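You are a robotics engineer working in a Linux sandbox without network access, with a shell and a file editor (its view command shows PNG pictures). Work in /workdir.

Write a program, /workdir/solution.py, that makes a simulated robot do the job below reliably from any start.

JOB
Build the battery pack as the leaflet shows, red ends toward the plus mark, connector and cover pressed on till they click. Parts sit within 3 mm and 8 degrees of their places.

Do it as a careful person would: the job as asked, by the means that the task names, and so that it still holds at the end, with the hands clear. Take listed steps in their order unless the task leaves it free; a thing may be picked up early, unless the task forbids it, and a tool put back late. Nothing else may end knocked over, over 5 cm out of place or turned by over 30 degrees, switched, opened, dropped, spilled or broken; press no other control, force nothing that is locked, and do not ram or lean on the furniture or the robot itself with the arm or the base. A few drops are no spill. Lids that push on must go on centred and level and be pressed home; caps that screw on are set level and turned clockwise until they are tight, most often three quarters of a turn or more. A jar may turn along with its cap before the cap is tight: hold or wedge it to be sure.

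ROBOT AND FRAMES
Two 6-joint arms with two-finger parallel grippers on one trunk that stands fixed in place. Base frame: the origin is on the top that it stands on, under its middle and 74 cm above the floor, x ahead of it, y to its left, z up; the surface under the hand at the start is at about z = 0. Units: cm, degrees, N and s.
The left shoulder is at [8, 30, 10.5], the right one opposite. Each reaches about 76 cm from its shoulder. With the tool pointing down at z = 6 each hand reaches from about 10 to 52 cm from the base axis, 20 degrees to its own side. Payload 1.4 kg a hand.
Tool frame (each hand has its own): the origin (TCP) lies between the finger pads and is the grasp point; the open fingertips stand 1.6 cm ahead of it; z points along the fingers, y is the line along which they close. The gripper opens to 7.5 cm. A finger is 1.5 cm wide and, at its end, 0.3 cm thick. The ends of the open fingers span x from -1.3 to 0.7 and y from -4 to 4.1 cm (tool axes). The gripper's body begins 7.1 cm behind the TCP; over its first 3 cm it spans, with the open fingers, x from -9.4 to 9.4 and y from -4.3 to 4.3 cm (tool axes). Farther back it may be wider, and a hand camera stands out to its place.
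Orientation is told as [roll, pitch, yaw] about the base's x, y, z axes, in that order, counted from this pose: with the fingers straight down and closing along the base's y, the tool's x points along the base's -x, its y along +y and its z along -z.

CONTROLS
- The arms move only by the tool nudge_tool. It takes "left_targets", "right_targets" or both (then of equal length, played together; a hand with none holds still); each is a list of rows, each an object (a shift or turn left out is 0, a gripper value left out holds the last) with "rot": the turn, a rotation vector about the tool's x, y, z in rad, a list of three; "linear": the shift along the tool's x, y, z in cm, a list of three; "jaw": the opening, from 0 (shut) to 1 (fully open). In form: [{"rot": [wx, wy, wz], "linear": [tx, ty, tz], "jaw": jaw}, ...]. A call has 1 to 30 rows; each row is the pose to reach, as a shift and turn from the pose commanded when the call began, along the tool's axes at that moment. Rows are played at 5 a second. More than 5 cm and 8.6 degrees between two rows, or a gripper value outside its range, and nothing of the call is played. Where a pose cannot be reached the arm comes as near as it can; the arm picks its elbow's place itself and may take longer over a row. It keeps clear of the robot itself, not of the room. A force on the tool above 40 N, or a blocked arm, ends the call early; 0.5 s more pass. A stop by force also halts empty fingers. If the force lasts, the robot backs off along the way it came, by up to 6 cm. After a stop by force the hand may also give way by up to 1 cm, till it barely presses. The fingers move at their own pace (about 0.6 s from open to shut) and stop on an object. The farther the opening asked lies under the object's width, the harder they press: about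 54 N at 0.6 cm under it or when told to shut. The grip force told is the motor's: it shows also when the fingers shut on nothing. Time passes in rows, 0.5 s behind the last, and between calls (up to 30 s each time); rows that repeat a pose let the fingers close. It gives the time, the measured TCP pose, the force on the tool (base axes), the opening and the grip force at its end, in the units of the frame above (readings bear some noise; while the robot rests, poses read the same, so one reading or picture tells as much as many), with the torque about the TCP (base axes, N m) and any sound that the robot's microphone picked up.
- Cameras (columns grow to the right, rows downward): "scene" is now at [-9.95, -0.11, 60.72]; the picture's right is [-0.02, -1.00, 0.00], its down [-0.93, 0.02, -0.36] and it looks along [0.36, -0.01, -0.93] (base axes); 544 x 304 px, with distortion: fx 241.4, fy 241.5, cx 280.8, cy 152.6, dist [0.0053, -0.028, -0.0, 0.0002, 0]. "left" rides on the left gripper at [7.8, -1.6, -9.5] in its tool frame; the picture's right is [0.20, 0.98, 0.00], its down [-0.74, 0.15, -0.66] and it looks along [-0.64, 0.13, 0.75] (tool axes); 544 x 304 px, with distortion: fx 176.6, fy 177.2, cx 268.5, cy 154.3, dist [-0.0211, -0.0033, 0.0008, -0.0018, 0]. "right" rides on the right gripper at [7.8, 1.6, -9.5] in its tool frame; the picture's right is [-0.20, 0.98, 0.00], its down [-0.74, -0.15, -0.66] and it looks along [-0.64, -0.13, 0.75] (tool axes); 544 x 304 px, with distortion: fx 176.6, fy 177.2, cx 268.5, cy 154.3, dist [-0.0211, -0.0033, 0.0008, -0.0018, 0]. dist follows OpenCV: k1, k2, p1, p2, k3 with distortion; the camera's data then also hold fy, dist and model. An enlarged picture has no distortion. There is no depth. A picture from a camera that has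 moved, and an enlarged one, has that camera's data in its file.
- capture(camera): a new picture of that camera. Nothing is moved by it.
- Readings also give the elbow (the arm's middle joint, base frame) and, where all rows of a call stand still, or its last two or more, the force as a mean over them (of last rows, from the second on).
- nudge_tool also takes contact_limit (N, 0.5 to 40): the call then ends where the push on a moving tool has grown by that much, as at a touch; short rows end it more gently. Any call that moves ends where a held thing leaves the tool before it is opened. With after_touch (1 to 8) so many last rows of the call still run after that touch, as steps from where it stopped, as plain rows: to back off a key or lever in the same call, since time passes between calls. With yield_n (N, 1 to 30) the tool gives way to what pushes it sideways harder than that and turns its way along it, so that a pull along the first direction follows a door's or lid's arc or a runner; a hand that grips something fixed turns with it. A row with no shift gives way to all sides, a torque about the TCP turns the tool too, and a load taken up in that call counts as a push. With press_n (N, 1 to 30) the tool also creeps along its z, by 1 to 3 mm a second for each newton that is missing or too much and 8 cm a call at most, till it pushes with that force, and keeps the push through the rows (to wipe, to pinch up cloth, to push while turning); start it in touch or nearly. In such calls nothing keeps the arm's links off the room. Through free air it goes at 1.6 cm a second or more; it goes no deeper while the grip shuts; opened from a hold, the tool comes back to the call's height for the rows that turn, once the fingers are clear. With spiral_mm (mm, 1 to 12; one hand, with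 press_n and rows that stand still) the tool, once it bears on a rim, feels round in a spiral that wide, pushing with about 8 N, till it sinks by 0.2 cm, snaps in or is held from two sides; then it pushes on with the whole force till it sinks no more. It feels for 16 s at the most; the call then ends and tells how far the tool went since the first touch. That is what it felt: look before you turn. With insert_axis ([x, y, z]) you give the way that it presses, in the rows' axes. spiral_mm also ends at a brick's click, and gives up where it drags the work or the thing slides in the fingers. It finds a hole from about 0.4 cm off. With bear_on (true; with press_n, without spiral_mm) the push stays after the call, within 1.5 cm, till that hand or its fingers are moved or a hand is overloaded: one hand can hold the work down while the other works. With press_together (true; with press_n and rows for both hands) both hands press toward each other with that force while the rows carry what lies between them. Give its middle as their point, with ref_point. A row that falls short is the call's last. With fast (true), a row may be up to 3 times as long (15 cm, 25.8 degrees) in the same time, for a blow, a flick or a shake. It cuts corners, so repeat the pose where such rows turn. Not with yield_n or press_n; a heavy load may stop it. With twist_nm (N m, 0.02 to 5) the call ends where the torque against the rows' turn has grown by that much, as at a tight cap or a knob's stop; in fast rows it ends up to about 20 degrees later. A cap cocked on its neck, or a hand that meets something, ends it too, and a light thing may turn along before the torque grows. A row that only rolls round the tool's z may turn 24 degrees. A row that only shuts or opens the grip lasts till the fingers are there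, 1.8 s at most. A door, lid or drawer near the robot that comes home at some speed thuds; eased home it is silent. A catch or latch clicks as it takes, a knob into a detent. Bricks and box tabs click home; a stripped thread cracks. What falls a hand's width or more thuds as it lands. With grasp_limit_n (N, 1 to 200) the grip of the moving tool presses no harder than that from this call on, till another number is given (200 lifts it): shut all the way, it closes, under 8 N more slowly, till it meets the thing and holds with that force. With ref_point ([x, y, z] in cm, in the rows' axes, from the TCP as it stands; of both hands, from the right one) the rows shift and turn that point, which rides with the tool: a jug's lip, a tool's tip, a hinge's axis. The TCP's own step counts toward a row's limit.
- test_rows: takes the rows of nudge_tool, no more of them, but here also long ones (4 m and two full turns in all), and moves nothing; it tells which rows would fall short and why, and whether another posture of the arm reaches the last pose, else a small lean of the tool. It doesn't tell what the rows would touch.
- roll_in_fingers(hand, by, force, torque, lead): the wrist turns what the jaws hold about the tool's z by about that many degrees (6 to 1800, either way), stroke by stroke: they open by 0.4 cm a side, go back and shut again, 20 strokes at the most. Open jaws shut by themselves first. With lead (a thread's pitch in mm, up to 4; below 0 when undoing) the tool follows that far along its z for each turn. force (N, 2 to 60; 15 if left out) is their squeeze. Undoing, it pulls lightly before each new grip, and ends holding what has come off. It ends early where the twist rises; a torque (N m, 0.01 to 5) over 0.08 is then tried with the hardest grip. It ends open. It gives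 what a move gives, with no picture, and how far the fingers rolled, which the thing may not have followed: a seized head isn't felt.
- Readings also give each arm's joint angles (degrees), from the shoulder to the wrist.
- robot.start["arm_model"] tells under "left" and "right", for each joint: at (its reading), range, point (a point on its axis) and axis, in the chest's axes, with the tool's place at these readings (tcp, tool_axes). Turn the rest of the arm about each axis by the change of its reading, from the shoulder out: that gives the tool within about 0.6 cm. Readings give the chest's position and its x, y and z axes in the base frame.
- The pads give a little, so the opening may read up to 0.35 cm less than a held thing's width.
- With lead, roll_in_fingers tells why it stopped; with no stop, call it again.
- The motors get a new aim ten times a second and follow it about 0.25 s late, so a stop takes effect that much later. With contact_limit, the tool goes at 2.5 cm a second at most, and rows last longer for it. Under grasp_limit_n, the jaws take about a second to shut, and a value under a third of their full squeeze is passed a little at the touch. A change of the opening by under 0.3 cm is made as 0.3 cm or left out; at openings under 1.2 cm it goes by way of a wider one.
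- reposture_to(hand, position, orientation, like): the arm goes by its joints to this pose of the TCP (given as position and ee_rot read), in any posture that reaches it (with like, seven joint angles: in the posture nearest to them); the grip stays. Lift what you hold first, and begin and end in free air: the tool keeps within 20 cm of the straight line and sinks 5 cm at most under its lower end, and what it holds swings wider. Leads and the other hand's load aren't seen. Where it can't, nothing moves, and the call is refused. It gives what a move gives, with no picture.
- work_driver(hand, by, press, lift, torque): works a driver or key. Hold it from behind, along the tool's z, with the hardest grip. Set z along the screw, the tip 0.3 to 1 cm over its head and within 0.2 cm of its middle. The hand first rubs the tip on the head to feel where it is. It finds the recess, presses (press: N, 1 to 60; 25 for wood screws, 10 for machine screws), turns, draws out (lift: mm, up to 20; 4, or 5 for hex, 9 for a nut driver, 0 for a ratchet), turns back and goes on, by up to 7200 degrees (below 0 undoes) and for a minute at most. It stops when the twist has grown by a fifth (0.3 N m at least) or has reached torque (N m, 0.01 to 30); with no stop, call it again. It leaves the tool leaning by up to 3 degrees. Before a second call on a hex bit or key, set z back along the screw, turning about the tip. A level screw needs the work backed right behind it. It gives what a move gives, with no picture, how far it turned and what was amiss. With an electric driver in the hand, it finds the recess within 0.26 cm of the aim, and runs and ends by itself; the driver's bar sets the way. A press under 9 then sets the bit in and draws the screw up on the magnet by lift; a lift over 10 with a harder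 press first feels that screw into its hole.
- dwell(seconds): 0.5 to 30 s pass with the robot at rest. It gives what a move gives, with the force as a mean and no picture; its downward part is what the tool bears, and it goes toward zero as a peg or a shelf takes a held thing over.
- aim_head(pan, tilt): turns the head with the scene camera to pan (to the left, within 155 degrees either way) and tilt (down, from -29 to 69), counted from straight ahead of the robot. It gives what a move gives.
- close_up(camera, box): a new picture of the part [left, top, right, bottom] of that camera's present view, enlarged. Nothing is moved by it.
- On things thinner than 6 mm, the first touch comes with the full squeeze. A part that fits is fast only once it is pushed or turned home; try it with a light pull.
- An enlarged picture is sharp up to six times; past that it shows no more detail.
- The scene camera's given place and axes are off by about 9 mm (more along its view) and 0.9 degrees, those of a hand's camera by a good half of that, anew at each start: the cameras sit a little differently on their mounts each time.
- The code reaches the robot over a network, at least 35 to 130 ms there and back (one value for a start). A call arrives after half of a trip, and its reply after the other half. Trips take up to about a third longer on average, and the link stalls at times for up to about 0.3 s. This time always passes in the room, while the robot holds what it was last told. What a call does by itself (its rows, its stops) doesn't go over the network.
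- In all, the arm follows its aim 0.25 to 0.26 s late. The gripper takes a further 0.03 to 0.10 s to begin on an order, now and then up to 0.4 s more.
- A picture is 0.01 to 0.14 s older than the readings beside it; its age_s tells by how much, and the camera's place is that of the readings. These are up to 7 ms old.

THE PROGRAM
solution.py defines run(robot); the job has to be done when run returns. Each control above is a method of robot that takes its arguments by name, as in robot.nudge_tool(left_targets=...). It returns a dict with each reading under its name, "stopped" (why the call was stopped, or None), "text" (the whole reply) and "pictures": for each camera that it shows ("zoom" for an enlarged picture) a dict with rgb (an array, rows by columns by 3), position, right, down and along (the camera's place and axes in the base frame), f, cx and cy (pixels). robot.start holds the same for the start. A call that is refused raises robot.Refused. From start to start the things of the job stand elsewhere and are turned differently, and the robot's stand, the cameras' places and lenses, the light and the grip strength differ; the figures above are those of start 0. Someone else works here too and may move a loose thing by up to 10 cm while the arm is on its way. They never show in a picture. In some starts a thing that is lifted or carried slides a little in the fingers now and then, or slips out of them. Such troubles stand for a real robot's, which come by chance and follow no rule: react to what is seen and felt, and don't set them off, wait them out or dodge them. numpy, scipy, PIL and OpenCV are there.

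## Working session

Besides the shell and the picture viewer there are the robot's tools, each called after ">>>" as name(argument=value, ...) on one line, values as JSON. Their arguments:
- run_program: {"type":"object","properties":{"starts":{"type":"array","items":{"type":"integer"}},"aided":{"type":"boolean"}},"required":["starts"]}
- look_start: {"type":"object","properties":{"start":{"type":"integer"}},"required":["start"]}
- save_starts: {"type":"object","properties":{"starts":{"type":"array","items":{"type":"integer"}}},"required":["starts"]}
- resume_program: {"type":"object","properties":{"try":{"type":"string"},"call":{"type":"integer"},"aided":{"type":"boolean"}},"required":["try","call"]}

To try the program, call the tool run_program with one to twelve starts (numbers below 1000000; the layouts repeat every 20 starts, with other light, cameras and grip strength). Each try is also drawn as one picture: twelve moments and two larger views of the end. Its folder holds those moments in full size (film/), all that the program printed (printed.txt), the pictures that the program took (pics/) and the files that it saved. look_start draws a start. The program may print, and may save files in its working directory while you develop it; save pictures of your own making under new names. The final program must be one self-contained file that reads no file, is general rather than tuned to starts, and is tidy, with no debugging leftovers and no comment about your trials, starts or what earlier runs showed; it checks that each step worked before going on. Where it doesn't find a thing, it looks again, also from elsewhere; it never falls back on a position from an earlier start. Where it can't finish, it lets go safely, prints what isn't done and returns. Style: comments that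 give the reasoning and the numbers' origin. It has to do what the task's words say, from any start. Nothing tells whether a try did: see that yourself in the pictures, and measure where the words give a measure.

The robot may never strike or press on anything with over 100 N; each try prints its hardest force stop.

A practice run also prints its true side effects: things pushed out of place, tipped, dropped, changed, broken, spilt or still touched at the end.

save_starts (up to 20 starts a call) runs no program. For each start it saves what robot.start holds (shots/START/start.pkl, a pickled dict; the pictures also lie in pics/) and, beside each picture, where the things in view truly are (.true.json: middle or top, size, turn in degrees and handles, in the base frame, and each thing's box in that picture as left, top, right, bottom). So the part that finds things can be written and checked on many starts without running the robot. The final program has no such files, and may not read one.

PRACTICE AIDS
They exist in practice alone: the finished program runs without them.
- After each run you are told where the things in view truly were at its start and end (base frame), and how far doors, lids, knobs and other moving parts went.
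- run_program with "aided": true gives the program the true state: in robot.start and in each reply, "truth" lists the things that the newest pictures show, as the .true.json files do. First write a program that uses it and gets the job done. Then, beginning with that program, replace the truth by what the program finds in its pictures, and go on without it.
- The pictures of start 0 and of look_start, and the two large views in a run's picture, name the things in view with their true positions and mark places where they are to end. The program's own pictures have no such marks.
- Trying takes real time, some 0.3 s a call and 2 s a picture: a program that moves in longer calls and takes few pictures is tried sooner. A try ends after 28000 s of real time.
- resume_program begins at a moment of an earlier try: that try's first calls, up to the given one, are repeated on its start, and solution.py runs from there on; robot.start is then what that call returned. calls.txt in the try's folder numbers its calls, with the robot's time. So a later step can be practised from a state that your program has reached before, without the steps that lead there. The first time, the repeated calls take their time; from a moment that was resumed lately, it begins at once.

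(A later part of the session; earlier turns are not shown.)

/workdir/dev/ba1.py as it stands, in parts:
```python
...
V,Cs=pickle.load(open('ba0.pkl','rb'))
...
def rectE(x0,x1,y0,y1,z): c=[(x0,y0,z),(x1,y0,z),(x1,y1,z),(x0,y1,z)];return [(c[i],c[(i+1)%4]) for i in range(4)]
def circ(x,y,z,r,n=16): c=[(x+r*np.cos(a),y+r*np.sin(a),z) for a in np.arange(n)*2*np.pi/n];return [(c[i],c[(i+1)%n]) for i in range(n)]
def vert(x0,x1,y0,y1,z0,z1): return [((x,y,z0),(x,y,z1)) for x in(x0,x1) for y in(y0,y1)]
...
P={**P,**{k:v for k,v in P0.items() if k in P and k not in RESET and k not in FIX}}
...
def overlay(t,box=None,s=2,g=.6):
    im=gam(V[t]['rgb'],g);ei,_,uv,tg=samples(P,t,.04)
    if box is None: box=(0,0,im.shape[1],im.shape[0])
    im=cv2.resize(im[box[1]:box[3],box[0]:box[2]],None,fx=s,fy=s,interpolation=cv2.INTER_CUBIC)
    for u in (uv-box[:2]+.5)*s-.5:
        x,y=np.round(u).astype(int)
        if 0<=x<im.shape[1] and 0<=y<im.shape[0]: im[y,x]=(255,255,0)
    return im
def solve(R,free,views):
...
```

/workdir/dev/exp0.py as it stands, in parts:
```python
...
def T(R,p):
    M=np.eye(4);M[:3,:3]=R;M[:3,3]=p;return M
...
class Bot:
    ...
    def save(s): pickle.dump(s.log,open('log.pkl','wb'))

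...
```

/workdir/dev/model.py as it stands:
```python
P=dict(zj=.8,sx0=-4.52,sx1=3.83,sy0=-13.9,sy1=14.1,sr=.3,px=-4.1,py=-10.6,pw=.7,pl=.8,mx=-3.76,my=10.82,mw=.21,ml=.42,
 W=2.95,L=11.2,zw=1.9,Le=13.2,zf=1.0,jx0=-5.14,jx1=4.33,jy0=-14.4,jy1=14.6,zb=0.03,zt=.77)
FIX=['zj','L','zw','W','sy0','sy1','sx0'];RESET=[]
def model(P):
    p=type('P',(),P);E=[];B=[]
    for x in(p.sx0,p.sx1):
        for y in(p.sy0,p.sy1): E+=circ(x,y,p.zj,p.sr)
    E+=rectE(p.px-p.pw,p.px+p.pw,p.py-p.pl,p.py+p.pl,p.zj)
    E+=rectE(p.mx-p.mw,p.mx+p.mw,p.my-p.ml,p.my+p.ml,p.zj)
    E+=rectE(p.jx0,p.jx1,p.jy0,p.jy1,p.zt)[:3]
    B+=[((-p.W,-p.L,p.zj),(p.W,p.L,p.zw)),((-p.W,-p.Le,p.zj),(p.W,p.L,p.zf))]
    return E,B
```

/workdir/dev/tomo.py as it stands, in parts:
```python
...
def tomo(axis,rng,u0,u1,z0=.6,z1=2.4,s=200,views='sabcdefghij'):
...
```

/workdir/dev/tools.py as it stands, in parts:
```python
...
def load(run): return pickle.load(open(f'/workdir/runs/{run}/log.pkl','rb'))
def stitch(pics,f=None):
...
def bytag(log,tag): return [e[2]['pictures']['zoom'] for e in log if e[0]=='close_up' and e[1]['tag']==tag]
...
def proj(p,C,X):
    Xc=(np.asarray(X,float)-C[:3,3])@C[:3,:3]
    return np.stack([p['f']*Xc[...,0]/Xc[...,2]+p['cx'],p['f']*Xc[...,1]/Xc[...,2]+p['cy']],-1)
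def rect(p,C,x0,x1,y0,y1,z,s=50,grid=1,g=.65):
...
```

View /tmp/m.png

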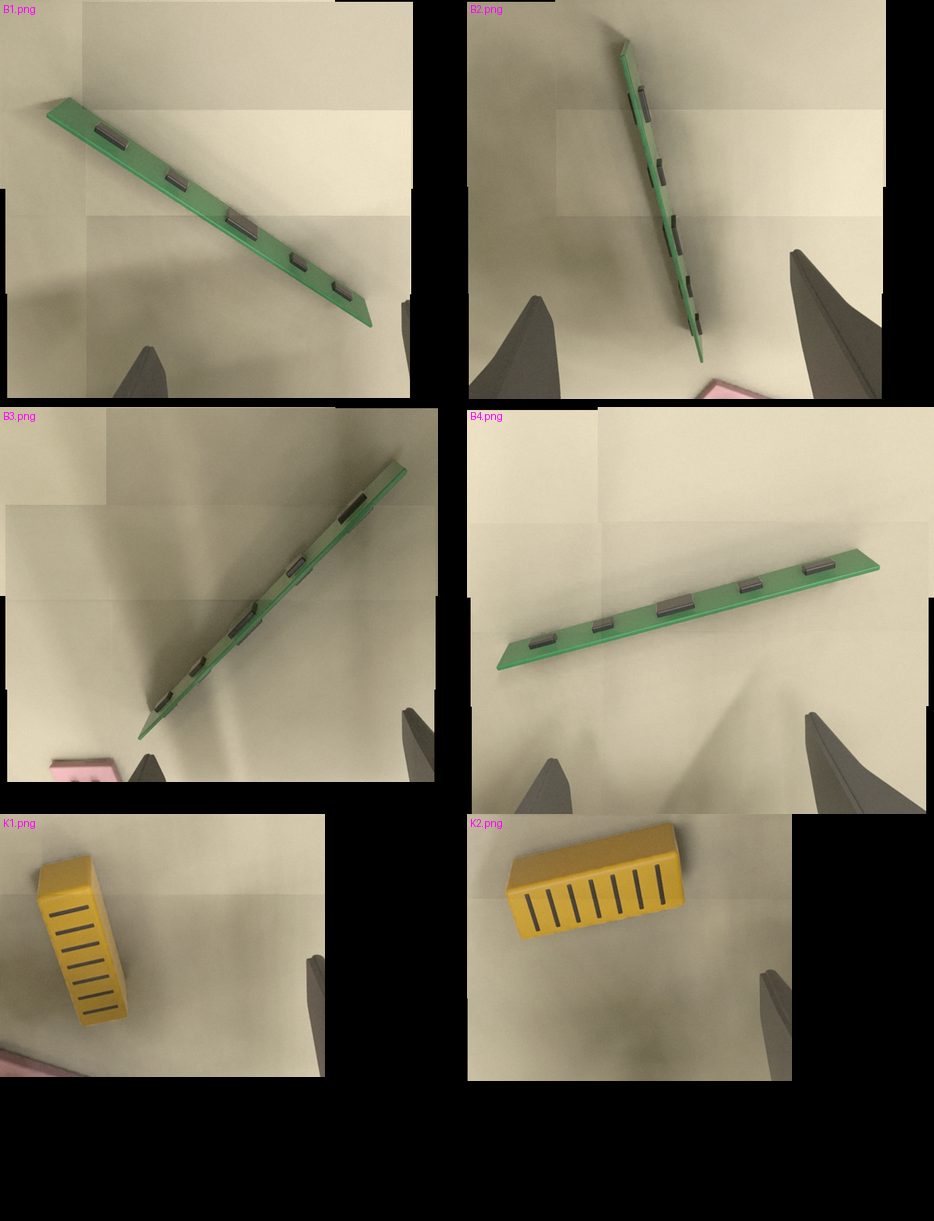

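```bash
cd /tmp; python3 -c "
from PIL import Image
W=Image.new('RGB',(1740,1330))
for f,p in [('F1',(0,0)),('F0',(0,512)),('G1',(1000,0)),('G2',(1000,810))]: W.paste(Image.open(f+'.png'),p)
W.save('m.png')"
```

```text
(no output)
```

View /tmp/m.png

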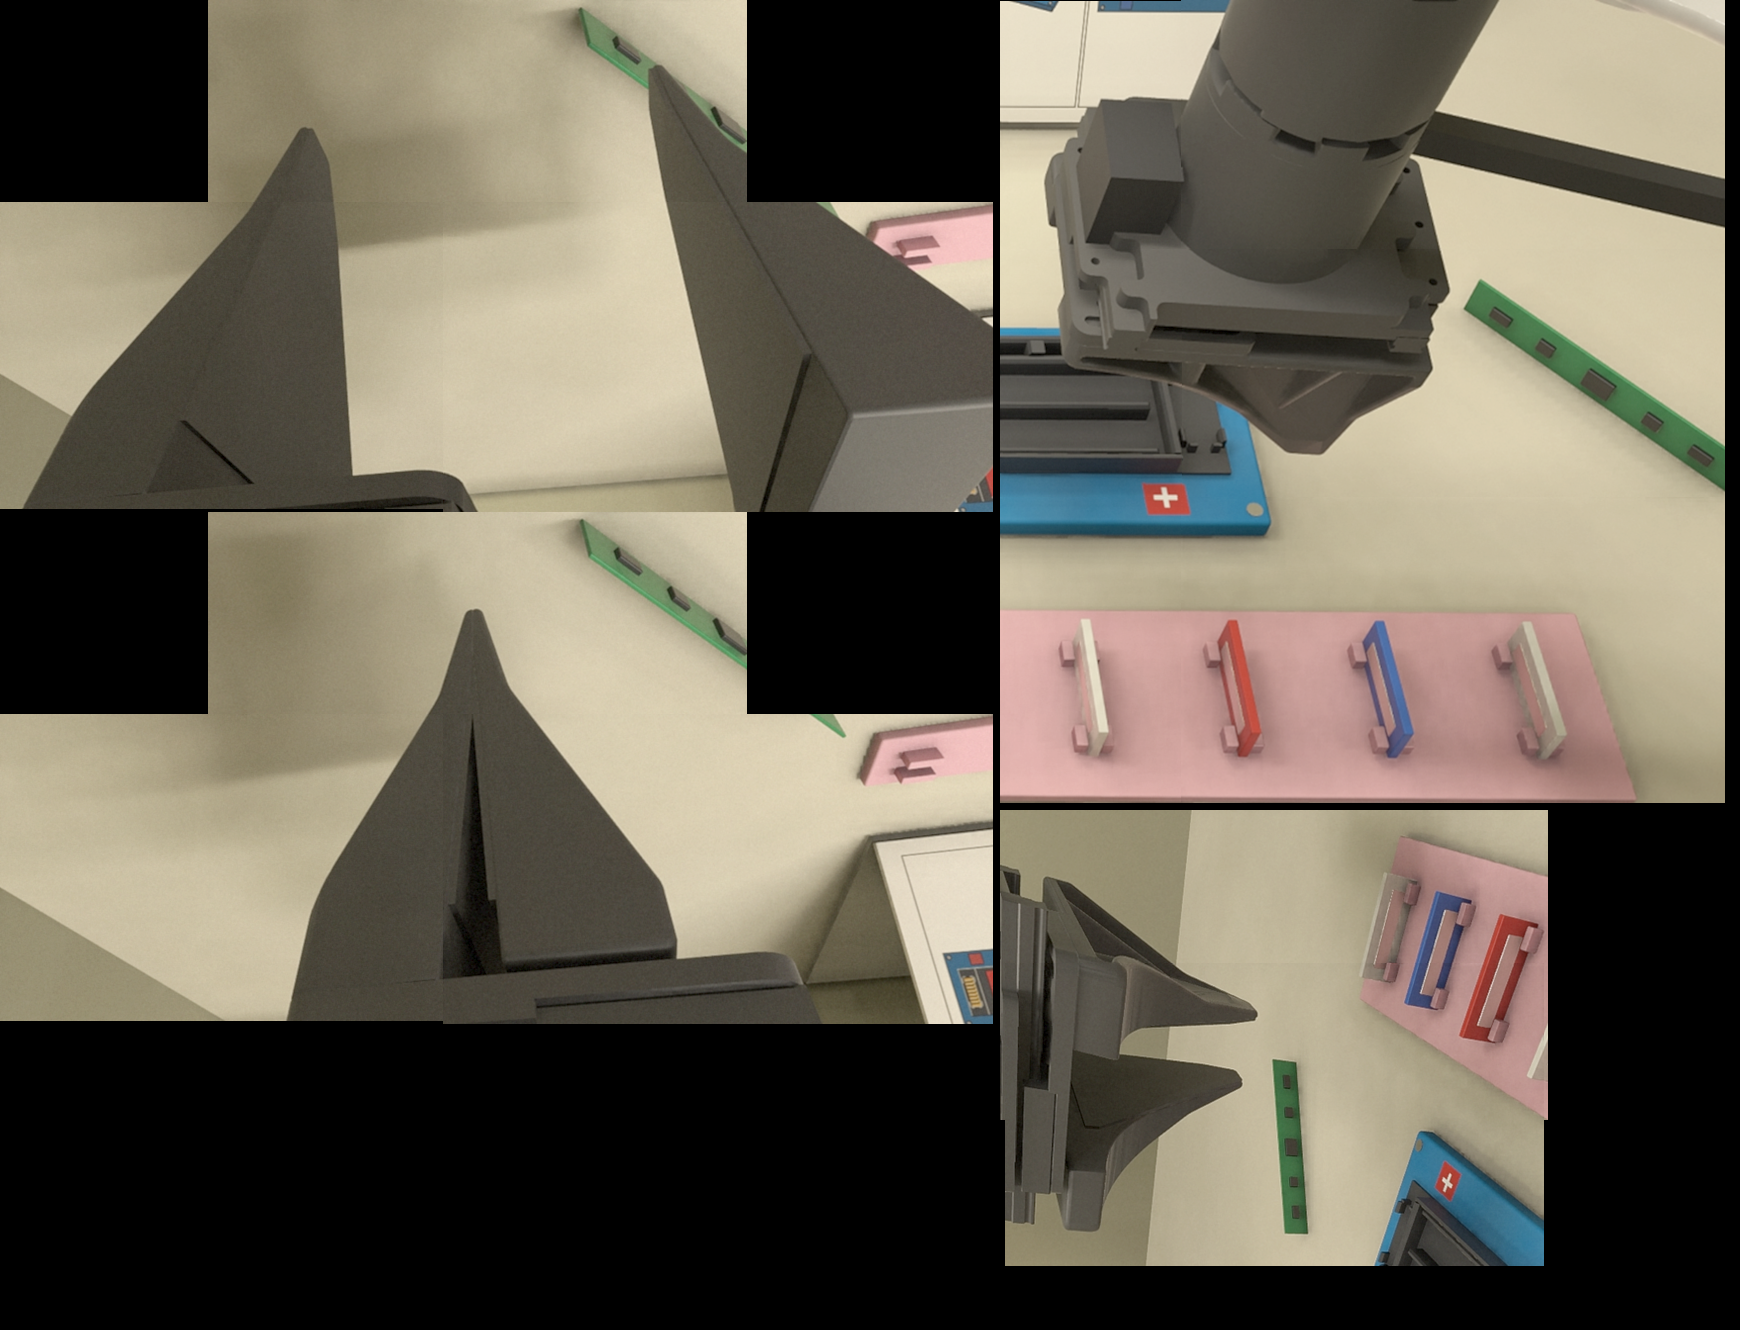

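```bash
cd /workdir/dev; python3 - <<'E'
import re
s=open('ba0.py').read()
s=s.replace("ORG=T(","L2=load('006_start7')\nV.update({t:stitch(bytag(L2,t),f=np.median([p['f'] for p in bytag(L2,t)])) for t in 'klmno'})\nORG=T(")
open('ba0.py','w').write(s)
E
python3 ba0.py >/dev/null; python3 - <<'E'
import pickle
V,C0=pickle.load(open('ba0.pkl','rb'));Cs,P=pickle.load(open('ba1.pkl','rb'))
for t in 'klmno': Cs[t]=C0[t]
P['jx0']=-5.1
pickle.dump((Cs,P),open('ba1.pkl','wb'))
E
python3 ba1.py "[-25,-20,-12,-8,5,3,3]" | tail -2; python3 -c "
from tomo import *
v='abdefghklmno'
a=np.hstack([tomo('y',(-9.8,-7.2),1.4,3.2,s=400,views=v),tomo('y',(-3,3),1.4,3.2,s=400,views=v)])
b=np.hstack([rect(V[t],Cs[t],-3.2,3.2,-7.3,-2.9,1.9,110,.5,.55) for t in 'kln'])
Image.fromarray(np.vstack([a[:,:b.shape[1]],b[:,:a.shape[1]]])).save('/tmp/t.png')
for t in 'klmno': print(t,np.round(Cs[t][:3,3],2))
"
```

```text
3 {'s': (438, 0.11), 'a': (423, 0.07), 'b': (335, 0.08), 'c': (387, 0.07), 'd': (272, 0.13), 'e': (285, 0.05), 'f': (215, 0.06), 'g': (417, 0.08), 'h': (237, 0.05), 'i': (409, 0.08), 'j': (302, 0.07), 'k': (315, 0.06), 'l': (301, 0.06), 'm': (215, 0.06), 'n': (200, 0.05), 'o': (262, 0.06)}
{'zj': 0.8, 'sx0': -4.52, 'sx1': 3.83, 'sy0': -13.9, 'sy1': 14.1, 'sr': 0.308, 'px': -4.069, 'py': -10.609, 'pw': 0.705, 'pl': 0.805, 'mx': -3.749, 'my': 10.823, 'mw': 0.202, 'ml': 0.426, 'W': 2.95, 'L': 11.2, 'zw': 1.9, 'Le': 13.217, 'zf': 1.013, 'jx0': -5.226, 'jx1': 4.385, 'jy0': -14.46, 'jy1': 14.65, 'zb': 0.03, 'zt': 0.686}
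k [  2.19 -15.57  15.97]
l [  7.01 -10.71  15.94]
m [ 6.58 -8.49 15.9 ]
n [ 1.4  -5.83 16.87]
o [  2.44 -14.49  15.13]
```

View /tmp/t.png

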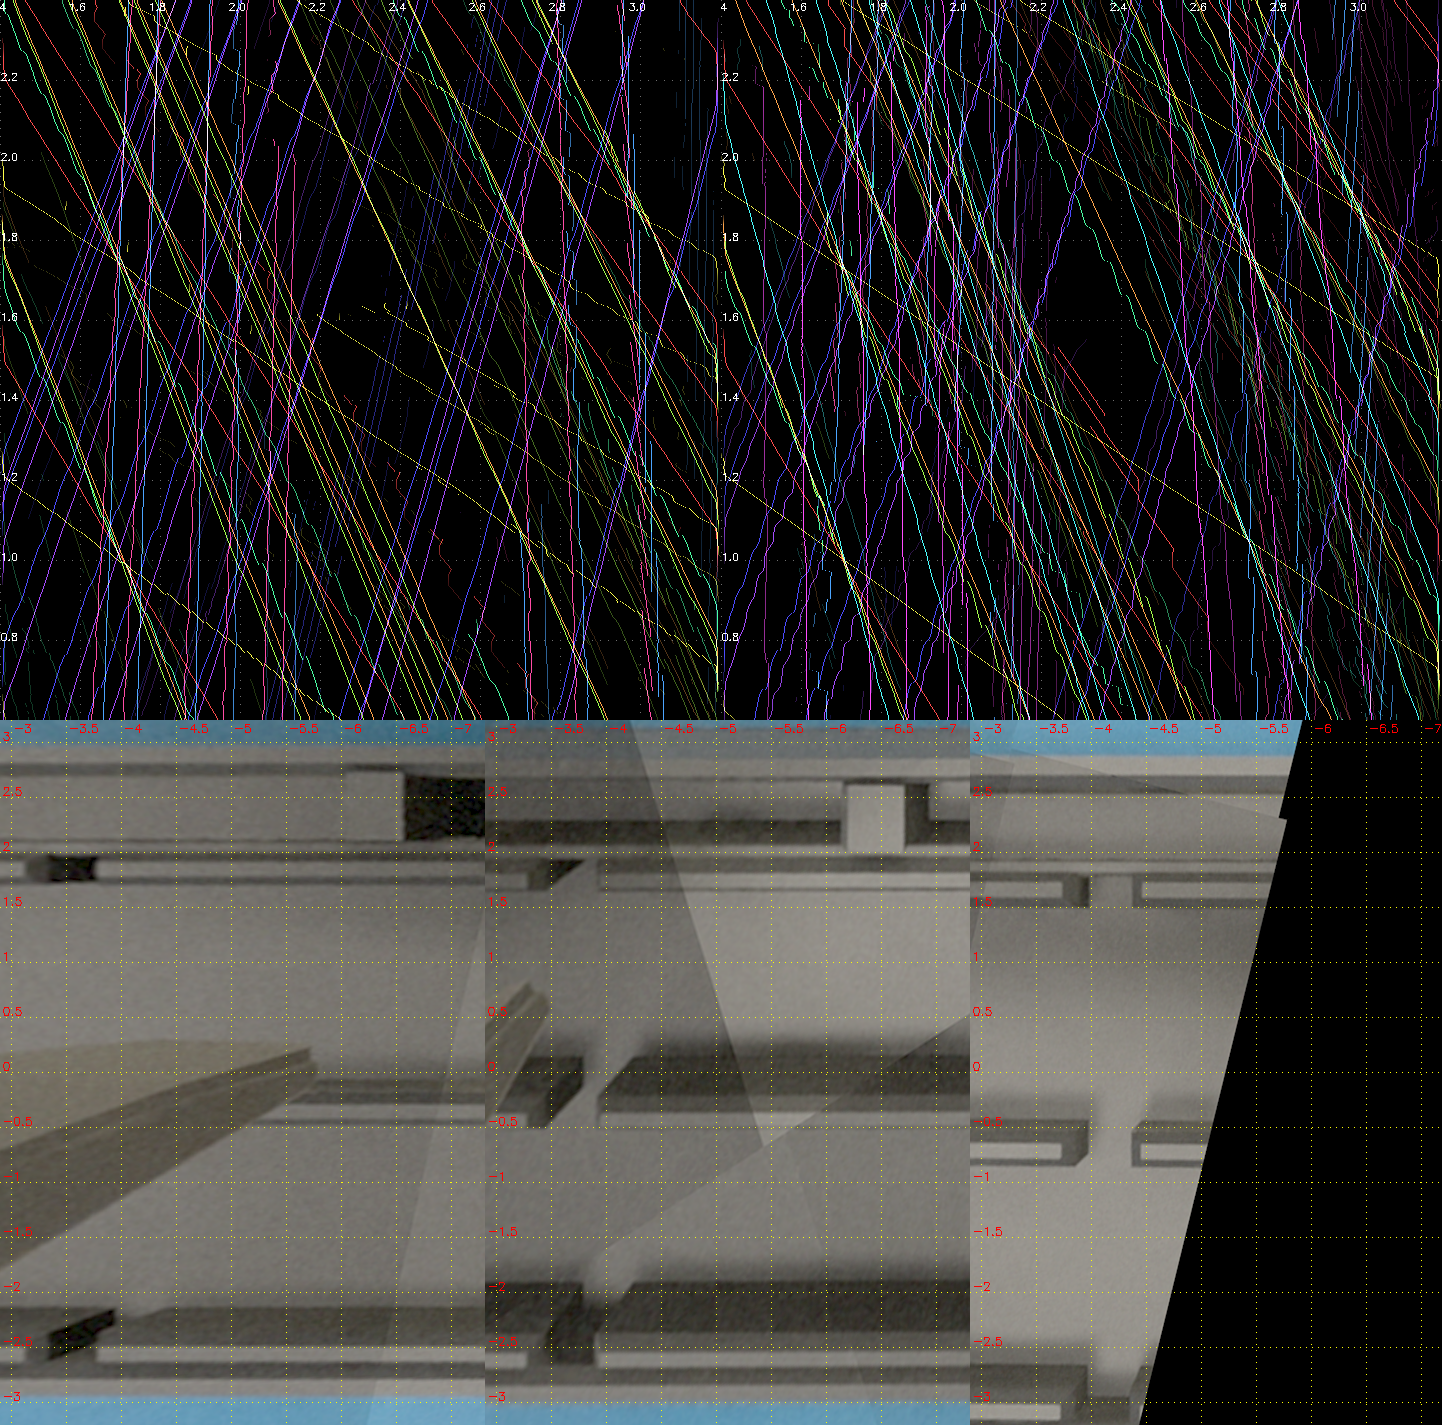

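```bash
cd /workdir/dev; python3 - <<'E'
import pickle,numpy as np
Cs,P=pickle.load(open('ba1.pkl','rb'))
for t in Cs: Cs[t][:3,3]-=[0.02,0.095,0]
pickle.dump((Cs,{}),open('ba1.pkl','wb'))
E
cat > model.py <<'E'
P=dict(zj=.8,sx0=-4.54,sx1=3.81,sy0=-13.995,sy1=14.005,sr=.308,px=-4.09,py=-10.705,pw=.705,pl=.805,mx=-3.77,my=10.73,mw=.202,ml=.426,
 W=2.97,L=11.255,Wi=2.72,Li=10.945,zw=1.9,zs=1.75,c=.08,Le=13.31,zf=1.0,jx0=-5.16,jx1=4.365,jy0=-14.555,jy1=14.555,zt=.686,
 rx=-.37,rp=2.21,rh=.15,g1=3.57,gh=.26,g2=10.45,dx0=1.98,dx1=2.11,dz=1.6,b0=6.15,b1=6.75,bz=1.75,
 kx0=-1.95,kx1=1.8,ky0=-11.7,ky1=-13.0,kt=.2,kz=1.5,ka=.6,kb=.3,zo=.8,ex1=2.6,We=2.97,ze=1.0)
FIX=['zj','L','sy0','sx0','kt','ka','kb','kx0','kx1','ky0','ky1','kz'];RESET=[]
def solid(E,B,x0,x1,y0,y1,z0,z1,c=(0,0,0,0),zs=None):
    zs=z1 if zs is None else zs
    E+=rectE(x0,x1,y0,y1,z0)+vert(x0,x1,y0,y1,z0,zs)+rectE(x0+c[0],x1-c[1],y0+c[2],y1-c[3],z1)
    B+=[((x0,y0,z0-.1),(x1,y1,zs)),((x0+c[0],y0+c[2],z0),(x1-c[1],y1-c[3],z1))]
    r=rectE(x0,x1,y0,y1,zs)
    for k,e in zip((2,1,3,0),r):
        if c[k]: E+=[e]
def model(P):
    p=type('P',(),P);E=[];B=[]
    for x in(p.sx0,p.sx1):
        for y in(p.sy0,p.sy1): E+=circ(x,y,p.zj,p.sr)
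    E+=rectE(p.px-p.pw,p.px+p.pw,p.py-p.pl,p.py+p.pl,p.zj)
    E+=rectE(p.mx-p.mw,p.mx+p.mw,p.my-p.ml,p.my+p.ml,p.zj)
    E+=rectE(p.jx0,p.jx1,p.jy0,p.jy1,p.zt)[:3]
    c=p.c
    E+=rectE(-p.W,p.W,-p.Le,p.L,p.zo)+rectE(-p.We,p.We,-p.Le,-p.L,p.ze)[:2]+rectE(-p.We,p.We,-p.Le,-p.L,p.ze)[3:]
    B+=[((-p.W,-p.Le,0),(p.W,p.L,p.zf))]
    E+=rectE(-p.W,p.W,-p.L,p.L,p.zw)+rectE(-p.Wi-c,p.Wi+c,-p.Li-c,p.Li+c,p.zw)+rectE(-p.Wi,p.Wi,-p.Li,p.Li,p.zs)+rectE(-p.Wi,p.Wi,-p.Li,p.Li,p.zf)
    for s in(-1,1):
        for d,z in((0,p.zs),(c,p.zw)):
            x=sorted([s*(p.Wi+d),s*p.W]);B+=[((x[0],-p.L,0),(x[1],p.L,z))]
            y=sorted([s*(p.Li+d),s*p.L]);B+=[((-p.W,y[0],0),(p.W,y[1],z))]
    for k in(-1,0,1):
        x=p.rx+k*p.rp
        for y0,y1 in((-p.g2,-p.g1-p.gh),(-p.g1+p.gh,p.g1-p.gh),(p.g1+p.gh,p.g2)):
            solid(E,B,x-p.rh,x+p.rh,y0,y1,p.zf,p.zw,(c,c,c,c),p.zs)
    solid(E,B,p.dx0,p.dx1,-p.Li,p.Li,p.zf,p.dz)
    for s in(-1,1): solid(E,B,p.dx1,p.Wi,*sorted([s*p.b0,s*p.b1]),p.zf,p.bz)
    return E,B
E
python3 - <<'E'
from ba1 import *
import ba1
vs=[t for t in V if t not in 'n']
for R in (-4,-3,3,3,2,2,2): solve(abs(R),[k for k in P if k not in FIX] if R>0 else [],vs) if R!=2 or 1 else 0
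print({k:round(float(v),3) for k,v in P.items()})
pickle.dump((Cs,P),open('ba1.pkl','wb'))
Image.fromarray(np.vstack([overlay('b',(100,150,950,580),2),overlay('b',(850,50,1700,400),2)])).save('/tmp/o.png')
E
```

```text
4 {'s': (3425, 0.24), 'a': (4057, 0.36), 'b': (3023, 0.35), 'c': (4003, 0.41), 'd': (2782, 0.27), 'e': (3679, 0.26), 'f': (2125, 0.29), 'g': (4003, 0.27), 'h': (3416, 0.24), 'i': (3866, 0.31), 'j': (2662, 0.94), 'k': (3357, 0.29), 'l': (3357, 1.22), 'm': (2939, 1.53), 'o': (2940, 0.32)}
3 {'s': (3360, 0.25), 'a': (4051, 0.38), 'b': (3000, 0.35), 'c': (3969, 0.39), 'd': (2762, 0.26), 'e': (3607, 0.24), 'f': (2000, 0.27), 'g': (3991, 0.26), 'h': (3350, 0.23), 'i': (3806, 0.31), 'j': (2493, 0.79), 'k': (3253, 0.27), 'l': (3010, 0.82), 'm': (2530, 1.1), 'o': (2880, 0.29)}
3 {'s': (3363, 0.2), 'a': (4048, 0.23), 'b': (3003, 0.16), 'c': (3971, 0.19), 'd': (2762, 0.18), 'e': (3604, 0.14), 'f': (2000, 0.15), 'g': (3991, 0.18), 'h': (3354, 0.14), 'i': (3802, 0.15), 'j': (2525, 0.7), 'k': (3246, 0.21), 'l': (2932, 0.56), 'm': (2534, 1.05), 'o': (2878, 0.22)}
3 {'s': (4062, 0.24), 'a': (4075, 0.22), 'b': (3021, 0.17), 'c': (3990, 0.18), 'd': (2787, 0.18), 'e': (3620, 0.14), 'f': (2003, 0.14), 'g': (3992, 0.18), 'h': (3261, 0.14), 'i': (3797, 0.14), 'j': (2712, 0.7), 'k': (3321, 0.22), 'l': (2955, 0.51), 'm': (2640, 1.05), 'o': (2895, 0.21)}
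2 {'s': (3927, 0.24), 'a': (4003, 0.2), 'b': (3005, 0.17), 'c': (3732, 0.15), 'd': (2654, 0.17), 'e': (3461, 0.13), 'f': (1967, 0.14), 'g': (3843, 0.16), 'h': (3136, 0.12), 'i': (3602, 0.12), 'j': (2461, 0.57), 'k': (3123, 0.2), 'l': (2736, 0.46), 'm': (2273, 0.85), 'o': (2815, 0.21)}
2 {'s': (3930, 0.24), 'a': (3994, 0.2), 'b': (2994, 0.16), 'c': (3727, 0.14), 'd': (2653, 0.17), 'e': (3458, 0.13), 'f': (1967, 0.13), 'g': (3823, 0.16), 'h': (3139, 0.12), 'i': (3597, 0.12), 'j': (2462, 0.57), 'k': (3102, 0.19), 'l': (2749, 0.47), 'm': (2281, 0.86), 'o': (2803, 0.21)}
2 {'s': (3913, 0.24), 'a': (3979, 0.2), 'b': (2980, 0.16), 'c': (3709, 0.14), 'd': (2639, 0.17), 'e': (3460, 0.13), 'f': (1963, 0.13), 'g': (3811, 0.16), 'h': (3134, 0.11), 'i': (3585, 0.12), 'j': (2449, 0.56), 'k': (3090, 0.19), 'l': (2773, 0.48), 'm': (2294, 0.88), 'o': (2787, 0.2)}
{'zj': 0.8, 'sx0': -4.54, 'sx1': 3.804, 'sy0': -13.995, 'sy1': 13.983, 'sr': 0.306, 'px': -4.09, 'py': -10.705, 'pw': 0.704, 'pl': 0.806, 'mx': -3.765, 'my': 10.726, 'mw': 0.201, 'ml': 0.419, 'W': 2.967, 'L': 11.255, 'Wi': 2.711, 'Li': 10.95, 'zw': 1.891, 'zs': 1.753, 'c': 0.091, 'Le': 13.317, 'zf': 0.984, 'jx0': -5.09, 'jx1': 4.368, 'jy0': -14.563, 'jy1': 14.561, 'zt': 0.662, 'rx': -0.374, 'rp': 2.209, 'rh': 0.155, 'g1': 3.568, 'gh': 0.24, 'g2': 10.467, 'dx0': 1.984, 'dx1': 2.116, 'dz': 1.662, 'b0': 6.133, 'b1': 6.756, 'bz': 1.713, 'kx0': -1.95, 'kx1': 1.8, 'ky0': -11.7, 'ky1': -13.0, 'kt': 0.2, 'kz': 1.5, 'ka': 0.6, 'kb': 0.3, 'zo': 0.814, 'ex1': 2.6, 'We': 2.951, 'ze': 0.969}
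```

View /tmp/o.png

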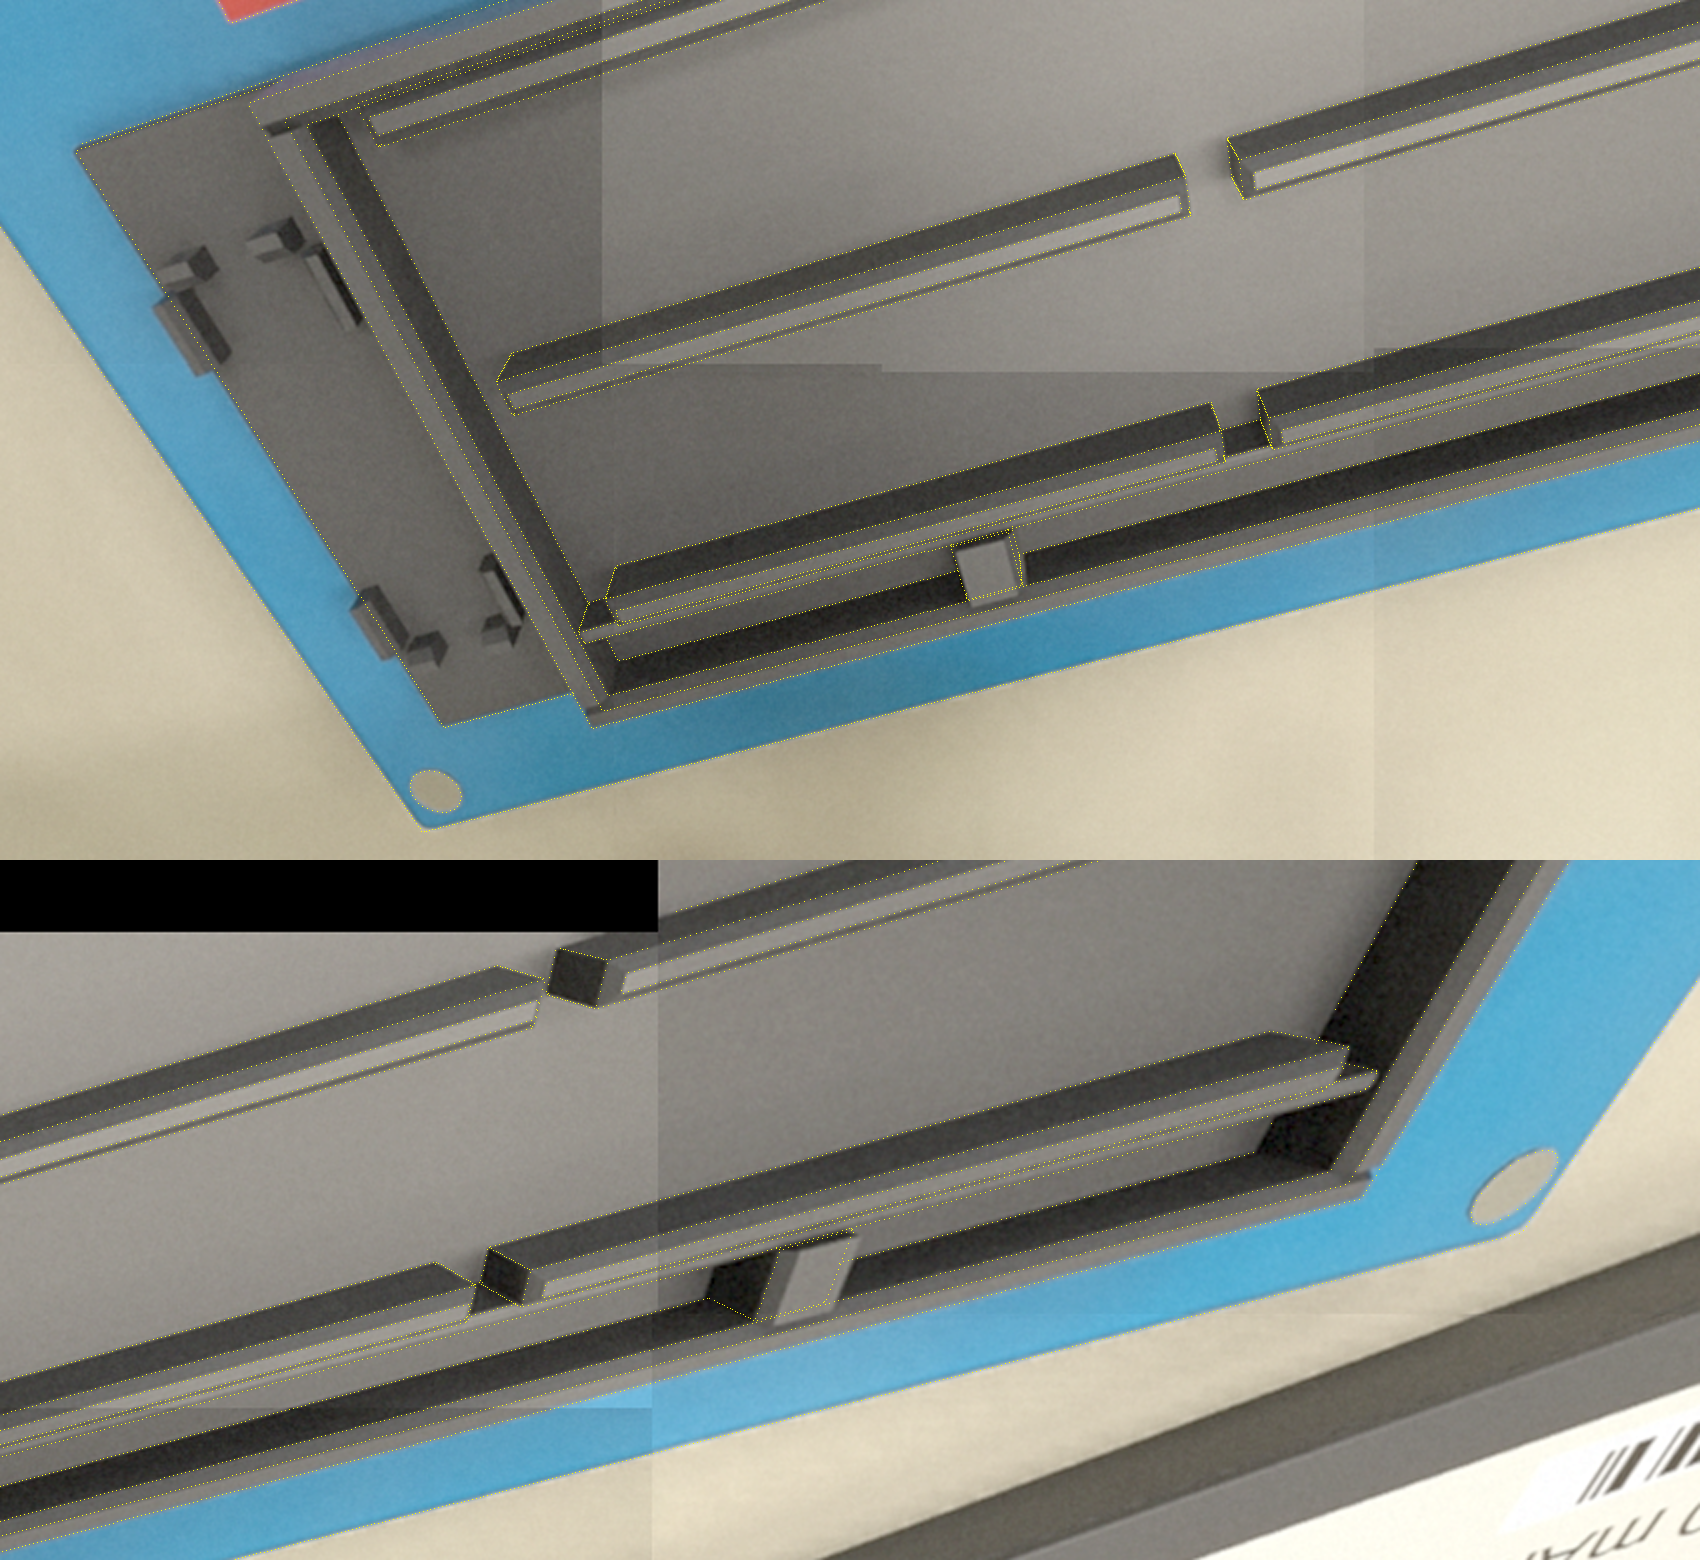

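```bash
cd /workdir/dev; cp ba1.pkl ba1_pre.pkl; python3 - <<'E'
import pickle,numpy as np
Cs,P=pickle.load(open('ba1.pkl','rb'))
s=11.2/11.255
for t in Cs: Cs[t][:3,3]=(Cs[t][:3,3]-[0,0,.8])*s+[0,0,.8]
for k in P:
    P[k]=(P[k]-.8)*s+.8 if k in('zj','zw','zs','zf','zt','dz','bz','kz','zo','ze') else P[k]*s
for k in list(P):
    if k[0]=='k': del P[k]
pickle.dump((Cs,P),open('ba1.pkl','wb'))
E
python3 - <<'E'
s=open('model.py').read()
s=s.replace("kx0=-1.95,kx1=1.8,ky0=-11.7,ky1=-13.0,kt=.2,kz=1.5,ka=.6,kb=.3","kx=-.1,ky=-12.37,khx=1.85,khy=.65,kt=.2,kz=1.5,ka0=1.2,ka1=1.8,kb0=.3,kb1=.6,kc=.09,kch=.15")
s=s.replace("FIX=['zj','L','sy0','sx0','kt','ka','kb','kx0','kx1','ky0','ky1','kz']","FIX=['zj']")
s=s.replace("    for s in(-1,1): solid(E,B,p.dx1,p.Wi,*sorted([s*p.b0,s*p.b1]),p.zf,p.bz)\n","""    for s in(-1,1): solid(E,B,p.dx1,p.Wi,*sorted([s*p.b0,s*p.b1]),p.zf,p.zw,(0,0,c*(s>0),c*(s<0)),p.zs)
    for s in(-1,1):
        for t in(-1,1):
            solid(E,B,*sorted([p.kx+s*p.ka0,p.kx+s*p.ka1]),*sorted([p.ky+t*p.khy,p.ky+t*(p.khy+p.kt)]),p.zf,p.kz,(0,0,p.kc*(t>0),p.kc*(t<0)),p.kz-p.kch)
            solid(E,B,*sorted([p.kx+s*p.khx,p.kx+s*(p.khx+p.kt)]),*sorted([p.ky+t*p.kb0,p.ky+t*p.kb1]),p.zf,p.kz,(p.kc*(s>0),p.kc*(s<0),0,0),p.kz-p.kch)
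""")
open('model.py','w').write(s)
E
python3 - <<'E'
from ba1 import *
vs=list('abcgks')
def crop(t,s=3):
    u=proj(V[t],Cs[t],[0,-12.3,1.2]).astype(int);return overlay(t,(max(u[0]-170,0),max(u[1]-130,0),max(u[0]-170,0)+340,max(u[1]-130,0)+260),2.4,.5)
for R in (6,5,4,3,2,2): solve(abs(R),[k for k in P if k[0]=='k' or k in('b0','b1')],vs)
print({k:round(float(v),3) for k,v in P.items()})
pickle.dump((Cs,P),open('ba1.pkl','wb'))
Image.fromarray(np.hstack([crop('b'),crop('g')])).save('/tmp/o.png')
E
```

```text
6 {'a': (4158, 0.22), 'b': (3125, 0.18), 'c': (4065, 0.17), 'g': (4141, 0.2), 'k': (3568, 0.25), 's': (4208, 0.27)}
5 {'a': (4175, 0.22), 'b': (3136, 0.18), 'c': (4065, 0.16), 'g': (4145, 0.19), 'k': (3544, 0.24), 's': (4222, 0.26)}
4 {'a': (4149, 0.21), 'b': (3125, 0.17), 'c': (4054, 0.16), 'g': (4128, 0.18), 'k': (3493, 0.23), 's': (4212, 0.26)}
3 {'a': (4131, 0.21), 'b': (3122, 0.17), 'c': (4038, 0.16), 'g': (4099, 0.17), 'k': (3419, 0.21), 's': (4171, 0.26)}
2 {'a': (4061, 0.2), 'b': (3102, 0.17), 'c': (3775, 0.15), 'g': (3944, 0.16), 'k': (3200, 0.19), 's': (4057, 0.25)}
2 {'a': (4045, 0.2), 'b': (3094, 0.17), 'c': (3765, 0.14), 'g': (3928, 0.16), 'k': (3192, 0.19), 's': (4031, 0.25)}
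{'zj': 0.8, 'sx0': -4.518, 'sx1': 3.785, 'sy0': -13.927, 'sy1': 13.914, 'sr': 0.304, 'px': -4.07, 'py': -10.653, 'pw': 0.7, 'pl': 0.802, 'mx': -3.746, 'my': 10.674, 'mw': 0.2, 'ml': 0.417, 'W': 2.952, 'L': 11.2, 'Wi': 2.698, 'Li': 10.897, 'zw': 1.885, 'zs': 1.749, 'c': 0.091, 'Le': 13.251, 'zf': 0.983, 'jx0': -5.065, 'jx1': 4.347, 'jy0': -14.492, 'jy1': 14.49, 'zt': 0.663, 'rx': -0.372, 'rp': 2.198, 'rh': 0.154, 'g1': 3.551, 'gh': 0.239, 'g2': 10.415, 'dx0': 1.974, 'dx1': 2.106, 'dz': 1.657, 'b0': 6.06, 'b1': 6.675, 'bz': 1.708, 'kx': -0.052, 'ky': -12.352, 'khx': 1.886, 'khy': 0.636, 'kt': 0.212, 'kz': 1.463, 'ka0': 1.251, 'ka1': 1.851, 'kb0': 0.299, 'kb1': 0.597, 'kc': 0.103, 'kch': 0.135, 'zo': 0.814, 'ex1': 2.587, 'We': 2.937, 'ze': 0.968}
```

View /tmp/o.png

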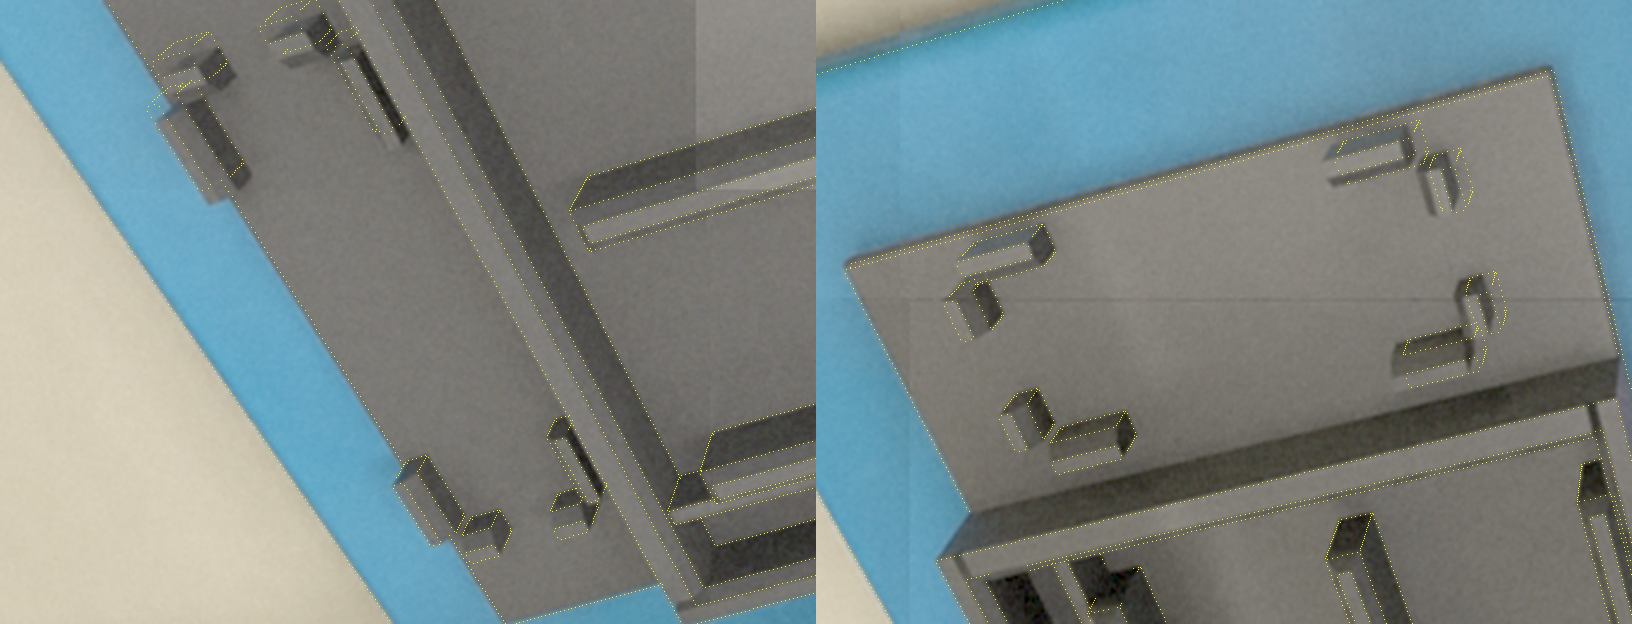

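```bash
cd /workdir/dev; cat > col.py <<'E'
from tools import *
for i in range(20):
    s=pickle.load(open(f'../shots/{i}/start.pkl','rb'));out=[]
    for c in('scene','left','right'):
        im=s['pictures'][c]['rgb'].reshape(-1,3).astype(float);l=im.sum(1)
        b=im[(l>np.percentile(l,50))&(l<np.percentile(l,85))];m=np.median(b,0);out.append('%s %.2f %.2f'%(m.astype(int),m[0]/m[1],m[2]/m[1]))
    im=s['pictures']['scene']['rgb'].astype(float)
    hp=im-cv2.blur(im,(3,3))
    print(i,' | '.join(out),'noise %.1f'%(1.48*np.median(np.abs(hp[...,1]))),s['pictures']['right']['f'],s['pictures']['scene']['f'],s['pictures']['right']['dist'][:2])
L=load('005_start7')
for p in bytag(L,'d')[:8]:
    print(p['rgb'].mean((0,1)).round(), np.percentile(p['rgb'].reshape(-1,3),90,axis=0))
p=bytag(L,'d')[5];Image.fromarray(cv2.resize(p['rgb'][100:200,150:330],None,fx=7,fy=7,interpolation=cv2.INTER_NEAREST)).save('/tmp/o.png')
E
python3 col.py
```

```text
0 [208 191 162] 1.09 0.85 | [213 184 162] 1.16 0.88 | [202 183 150] 1.10 0.82 noise 2.3 176.6 241.4 [-0.0211 -0.0033]
1 [161 154 133] 1.05 0.86 | [144 127 115] 1.13 0.91 | [132 127 102] 1.04 0.80 noise 1.8 176.6 241.8 [-0.0211 -0.0033]
2 [226 195 161] 1.16 0.83 | [225 199 182] 1.13 0.91 | [184 173 149] 1.06 0.86 noise 1.0 176.6 245.4 [-0.0211 -0.0033]
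3 [191 166 136] 1.15 0.82 | [193 162 141] 1.19 0.87 | [128 118  99] 1.08 0.84 noise 1.0 176.6 242.6 [-0.0211 -0.0033]
4 [156 148 123] 1.05 0.83 | [204 176 159] 1.16 0.90 | [157 147 119] 1.07 0.81 noise 2.3 176.6 258.1 [-0.0211 -0.0033]
5 [150 150 137] 1.00 0.91 | [137 131 126] 1.05 0.96 | [150 158 144] 0.95 0.91 noise 1.8 176.6 264.1 [-0.0211 -0.0033]
6 [211 203 180] 1.04 0.89 | [210 192 175] 1.09 0.91 | [176 173 150] 1.02 0.87 noise 1.2 176.6 247.6 [-0.0211 -0.0033]
7 [214 198 162] 1.08 0.82 | [188 158 139] 1.19 0.88 | [185 171 138] 1.08 0.81 noise 1.2 176.6 255.8 [-0.0211 -0.0033]
8 [195 190 175] 1.03 0.92 | [205 186 174] 1.10 0.94 | [181 177 149] 1.02 0.84 noise 2.5 176.6 275.4 [-0.0211 -0.0033]
9 [190 171 135] 1.11 0.79 | [195 160 135] 1.22 0.84 | [146 136 107] 1.07 0.79 noise 1.6 176.6 276.1 [-0.0211 -0.0033]
10 [187 172 151] 1.09 0.88 | [254 216 196] 1.18 0.91 | [183 166 139] 1.10 0.84 noise 2.0 176.6 247.0 [-0.0211 -0.0033]
11 [163 155 135] 1.05 0.87 | [172 142 126] 1.21 0.89 | [160 144 119] 1.11 0.83 noise 1.0 176.6 266.9 [-0.0211 -0.0033]
12 [198 187 162] 1.06 0.87 | [182 155 139] 1.17 0.90 | [146 134 108] 1.09 0.81 noise 1.5 176.6 274.3 [-0.0211 -0.0033]
13 [163 156 129] 1.04 0.83 | [169 146 129] 1.16 0.88 | [144 136 112] 1.06 0.82 noise 1.5 176.6 241.4 [-0.0211 -0.0033]
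14 [189 173 145] 1.09 0.84 | [196 170 148] 1.15 0.87 | [176 159 128] 1.11 0.81 noise 1.3 176.6 248.6 [-0.0211 -0.0033]
15 [178 165 132] 1.08 0.80 | [164 140 118] 1.17 0.84 | [163 157 127] 1.04 0.81 noise 1.2 176.6 254.5 [-0.0211 -0.0033]
16 [220 216 192] 1.02 0.89 | [190 178 170] 1.07 0.96 | [156 162 143] 0.96 0.88 noise 1.6 176.6 244.8 [-0.0211 -0.0033]
17 [211 187 159] 1.13 0.85 | [229 184 163] 1.24 0.89 | [188 180 153] 1.04 0.85 noise 1.5 176.6 246.3 [-0.0211 -0.0033]
18 [200 194 166] 1.03 0.86 | [199 174 159] 1.14 0.91 | [217 201 171] 1.08 0.85 noise 1.2 176.6 266.9 [-0.0211 -0.0033]
19 [186 169 138] 1.10 0.82 | [160 141 125] 1.13 0.89 | [159 148 122] 1.07 0.82 noise 1.3 176.6 275.5 [-0.0211 -0.0033]
[163. 113. 107.] [189. 135. 132.]
[163. 132. 122.] [201. 147. 141.]
[147. 133. 114.] [206. 163. 143.]
[162. 156. 146.] [234. 208. 183.]
[176. 175. 157.] [224. 210. 177.]
[167. 127. 115.] [202. 175. 146.]
[120. 110.  98.] [180. 141. 125.]
[79. 93. 91.] [173. 160. 142.]
```

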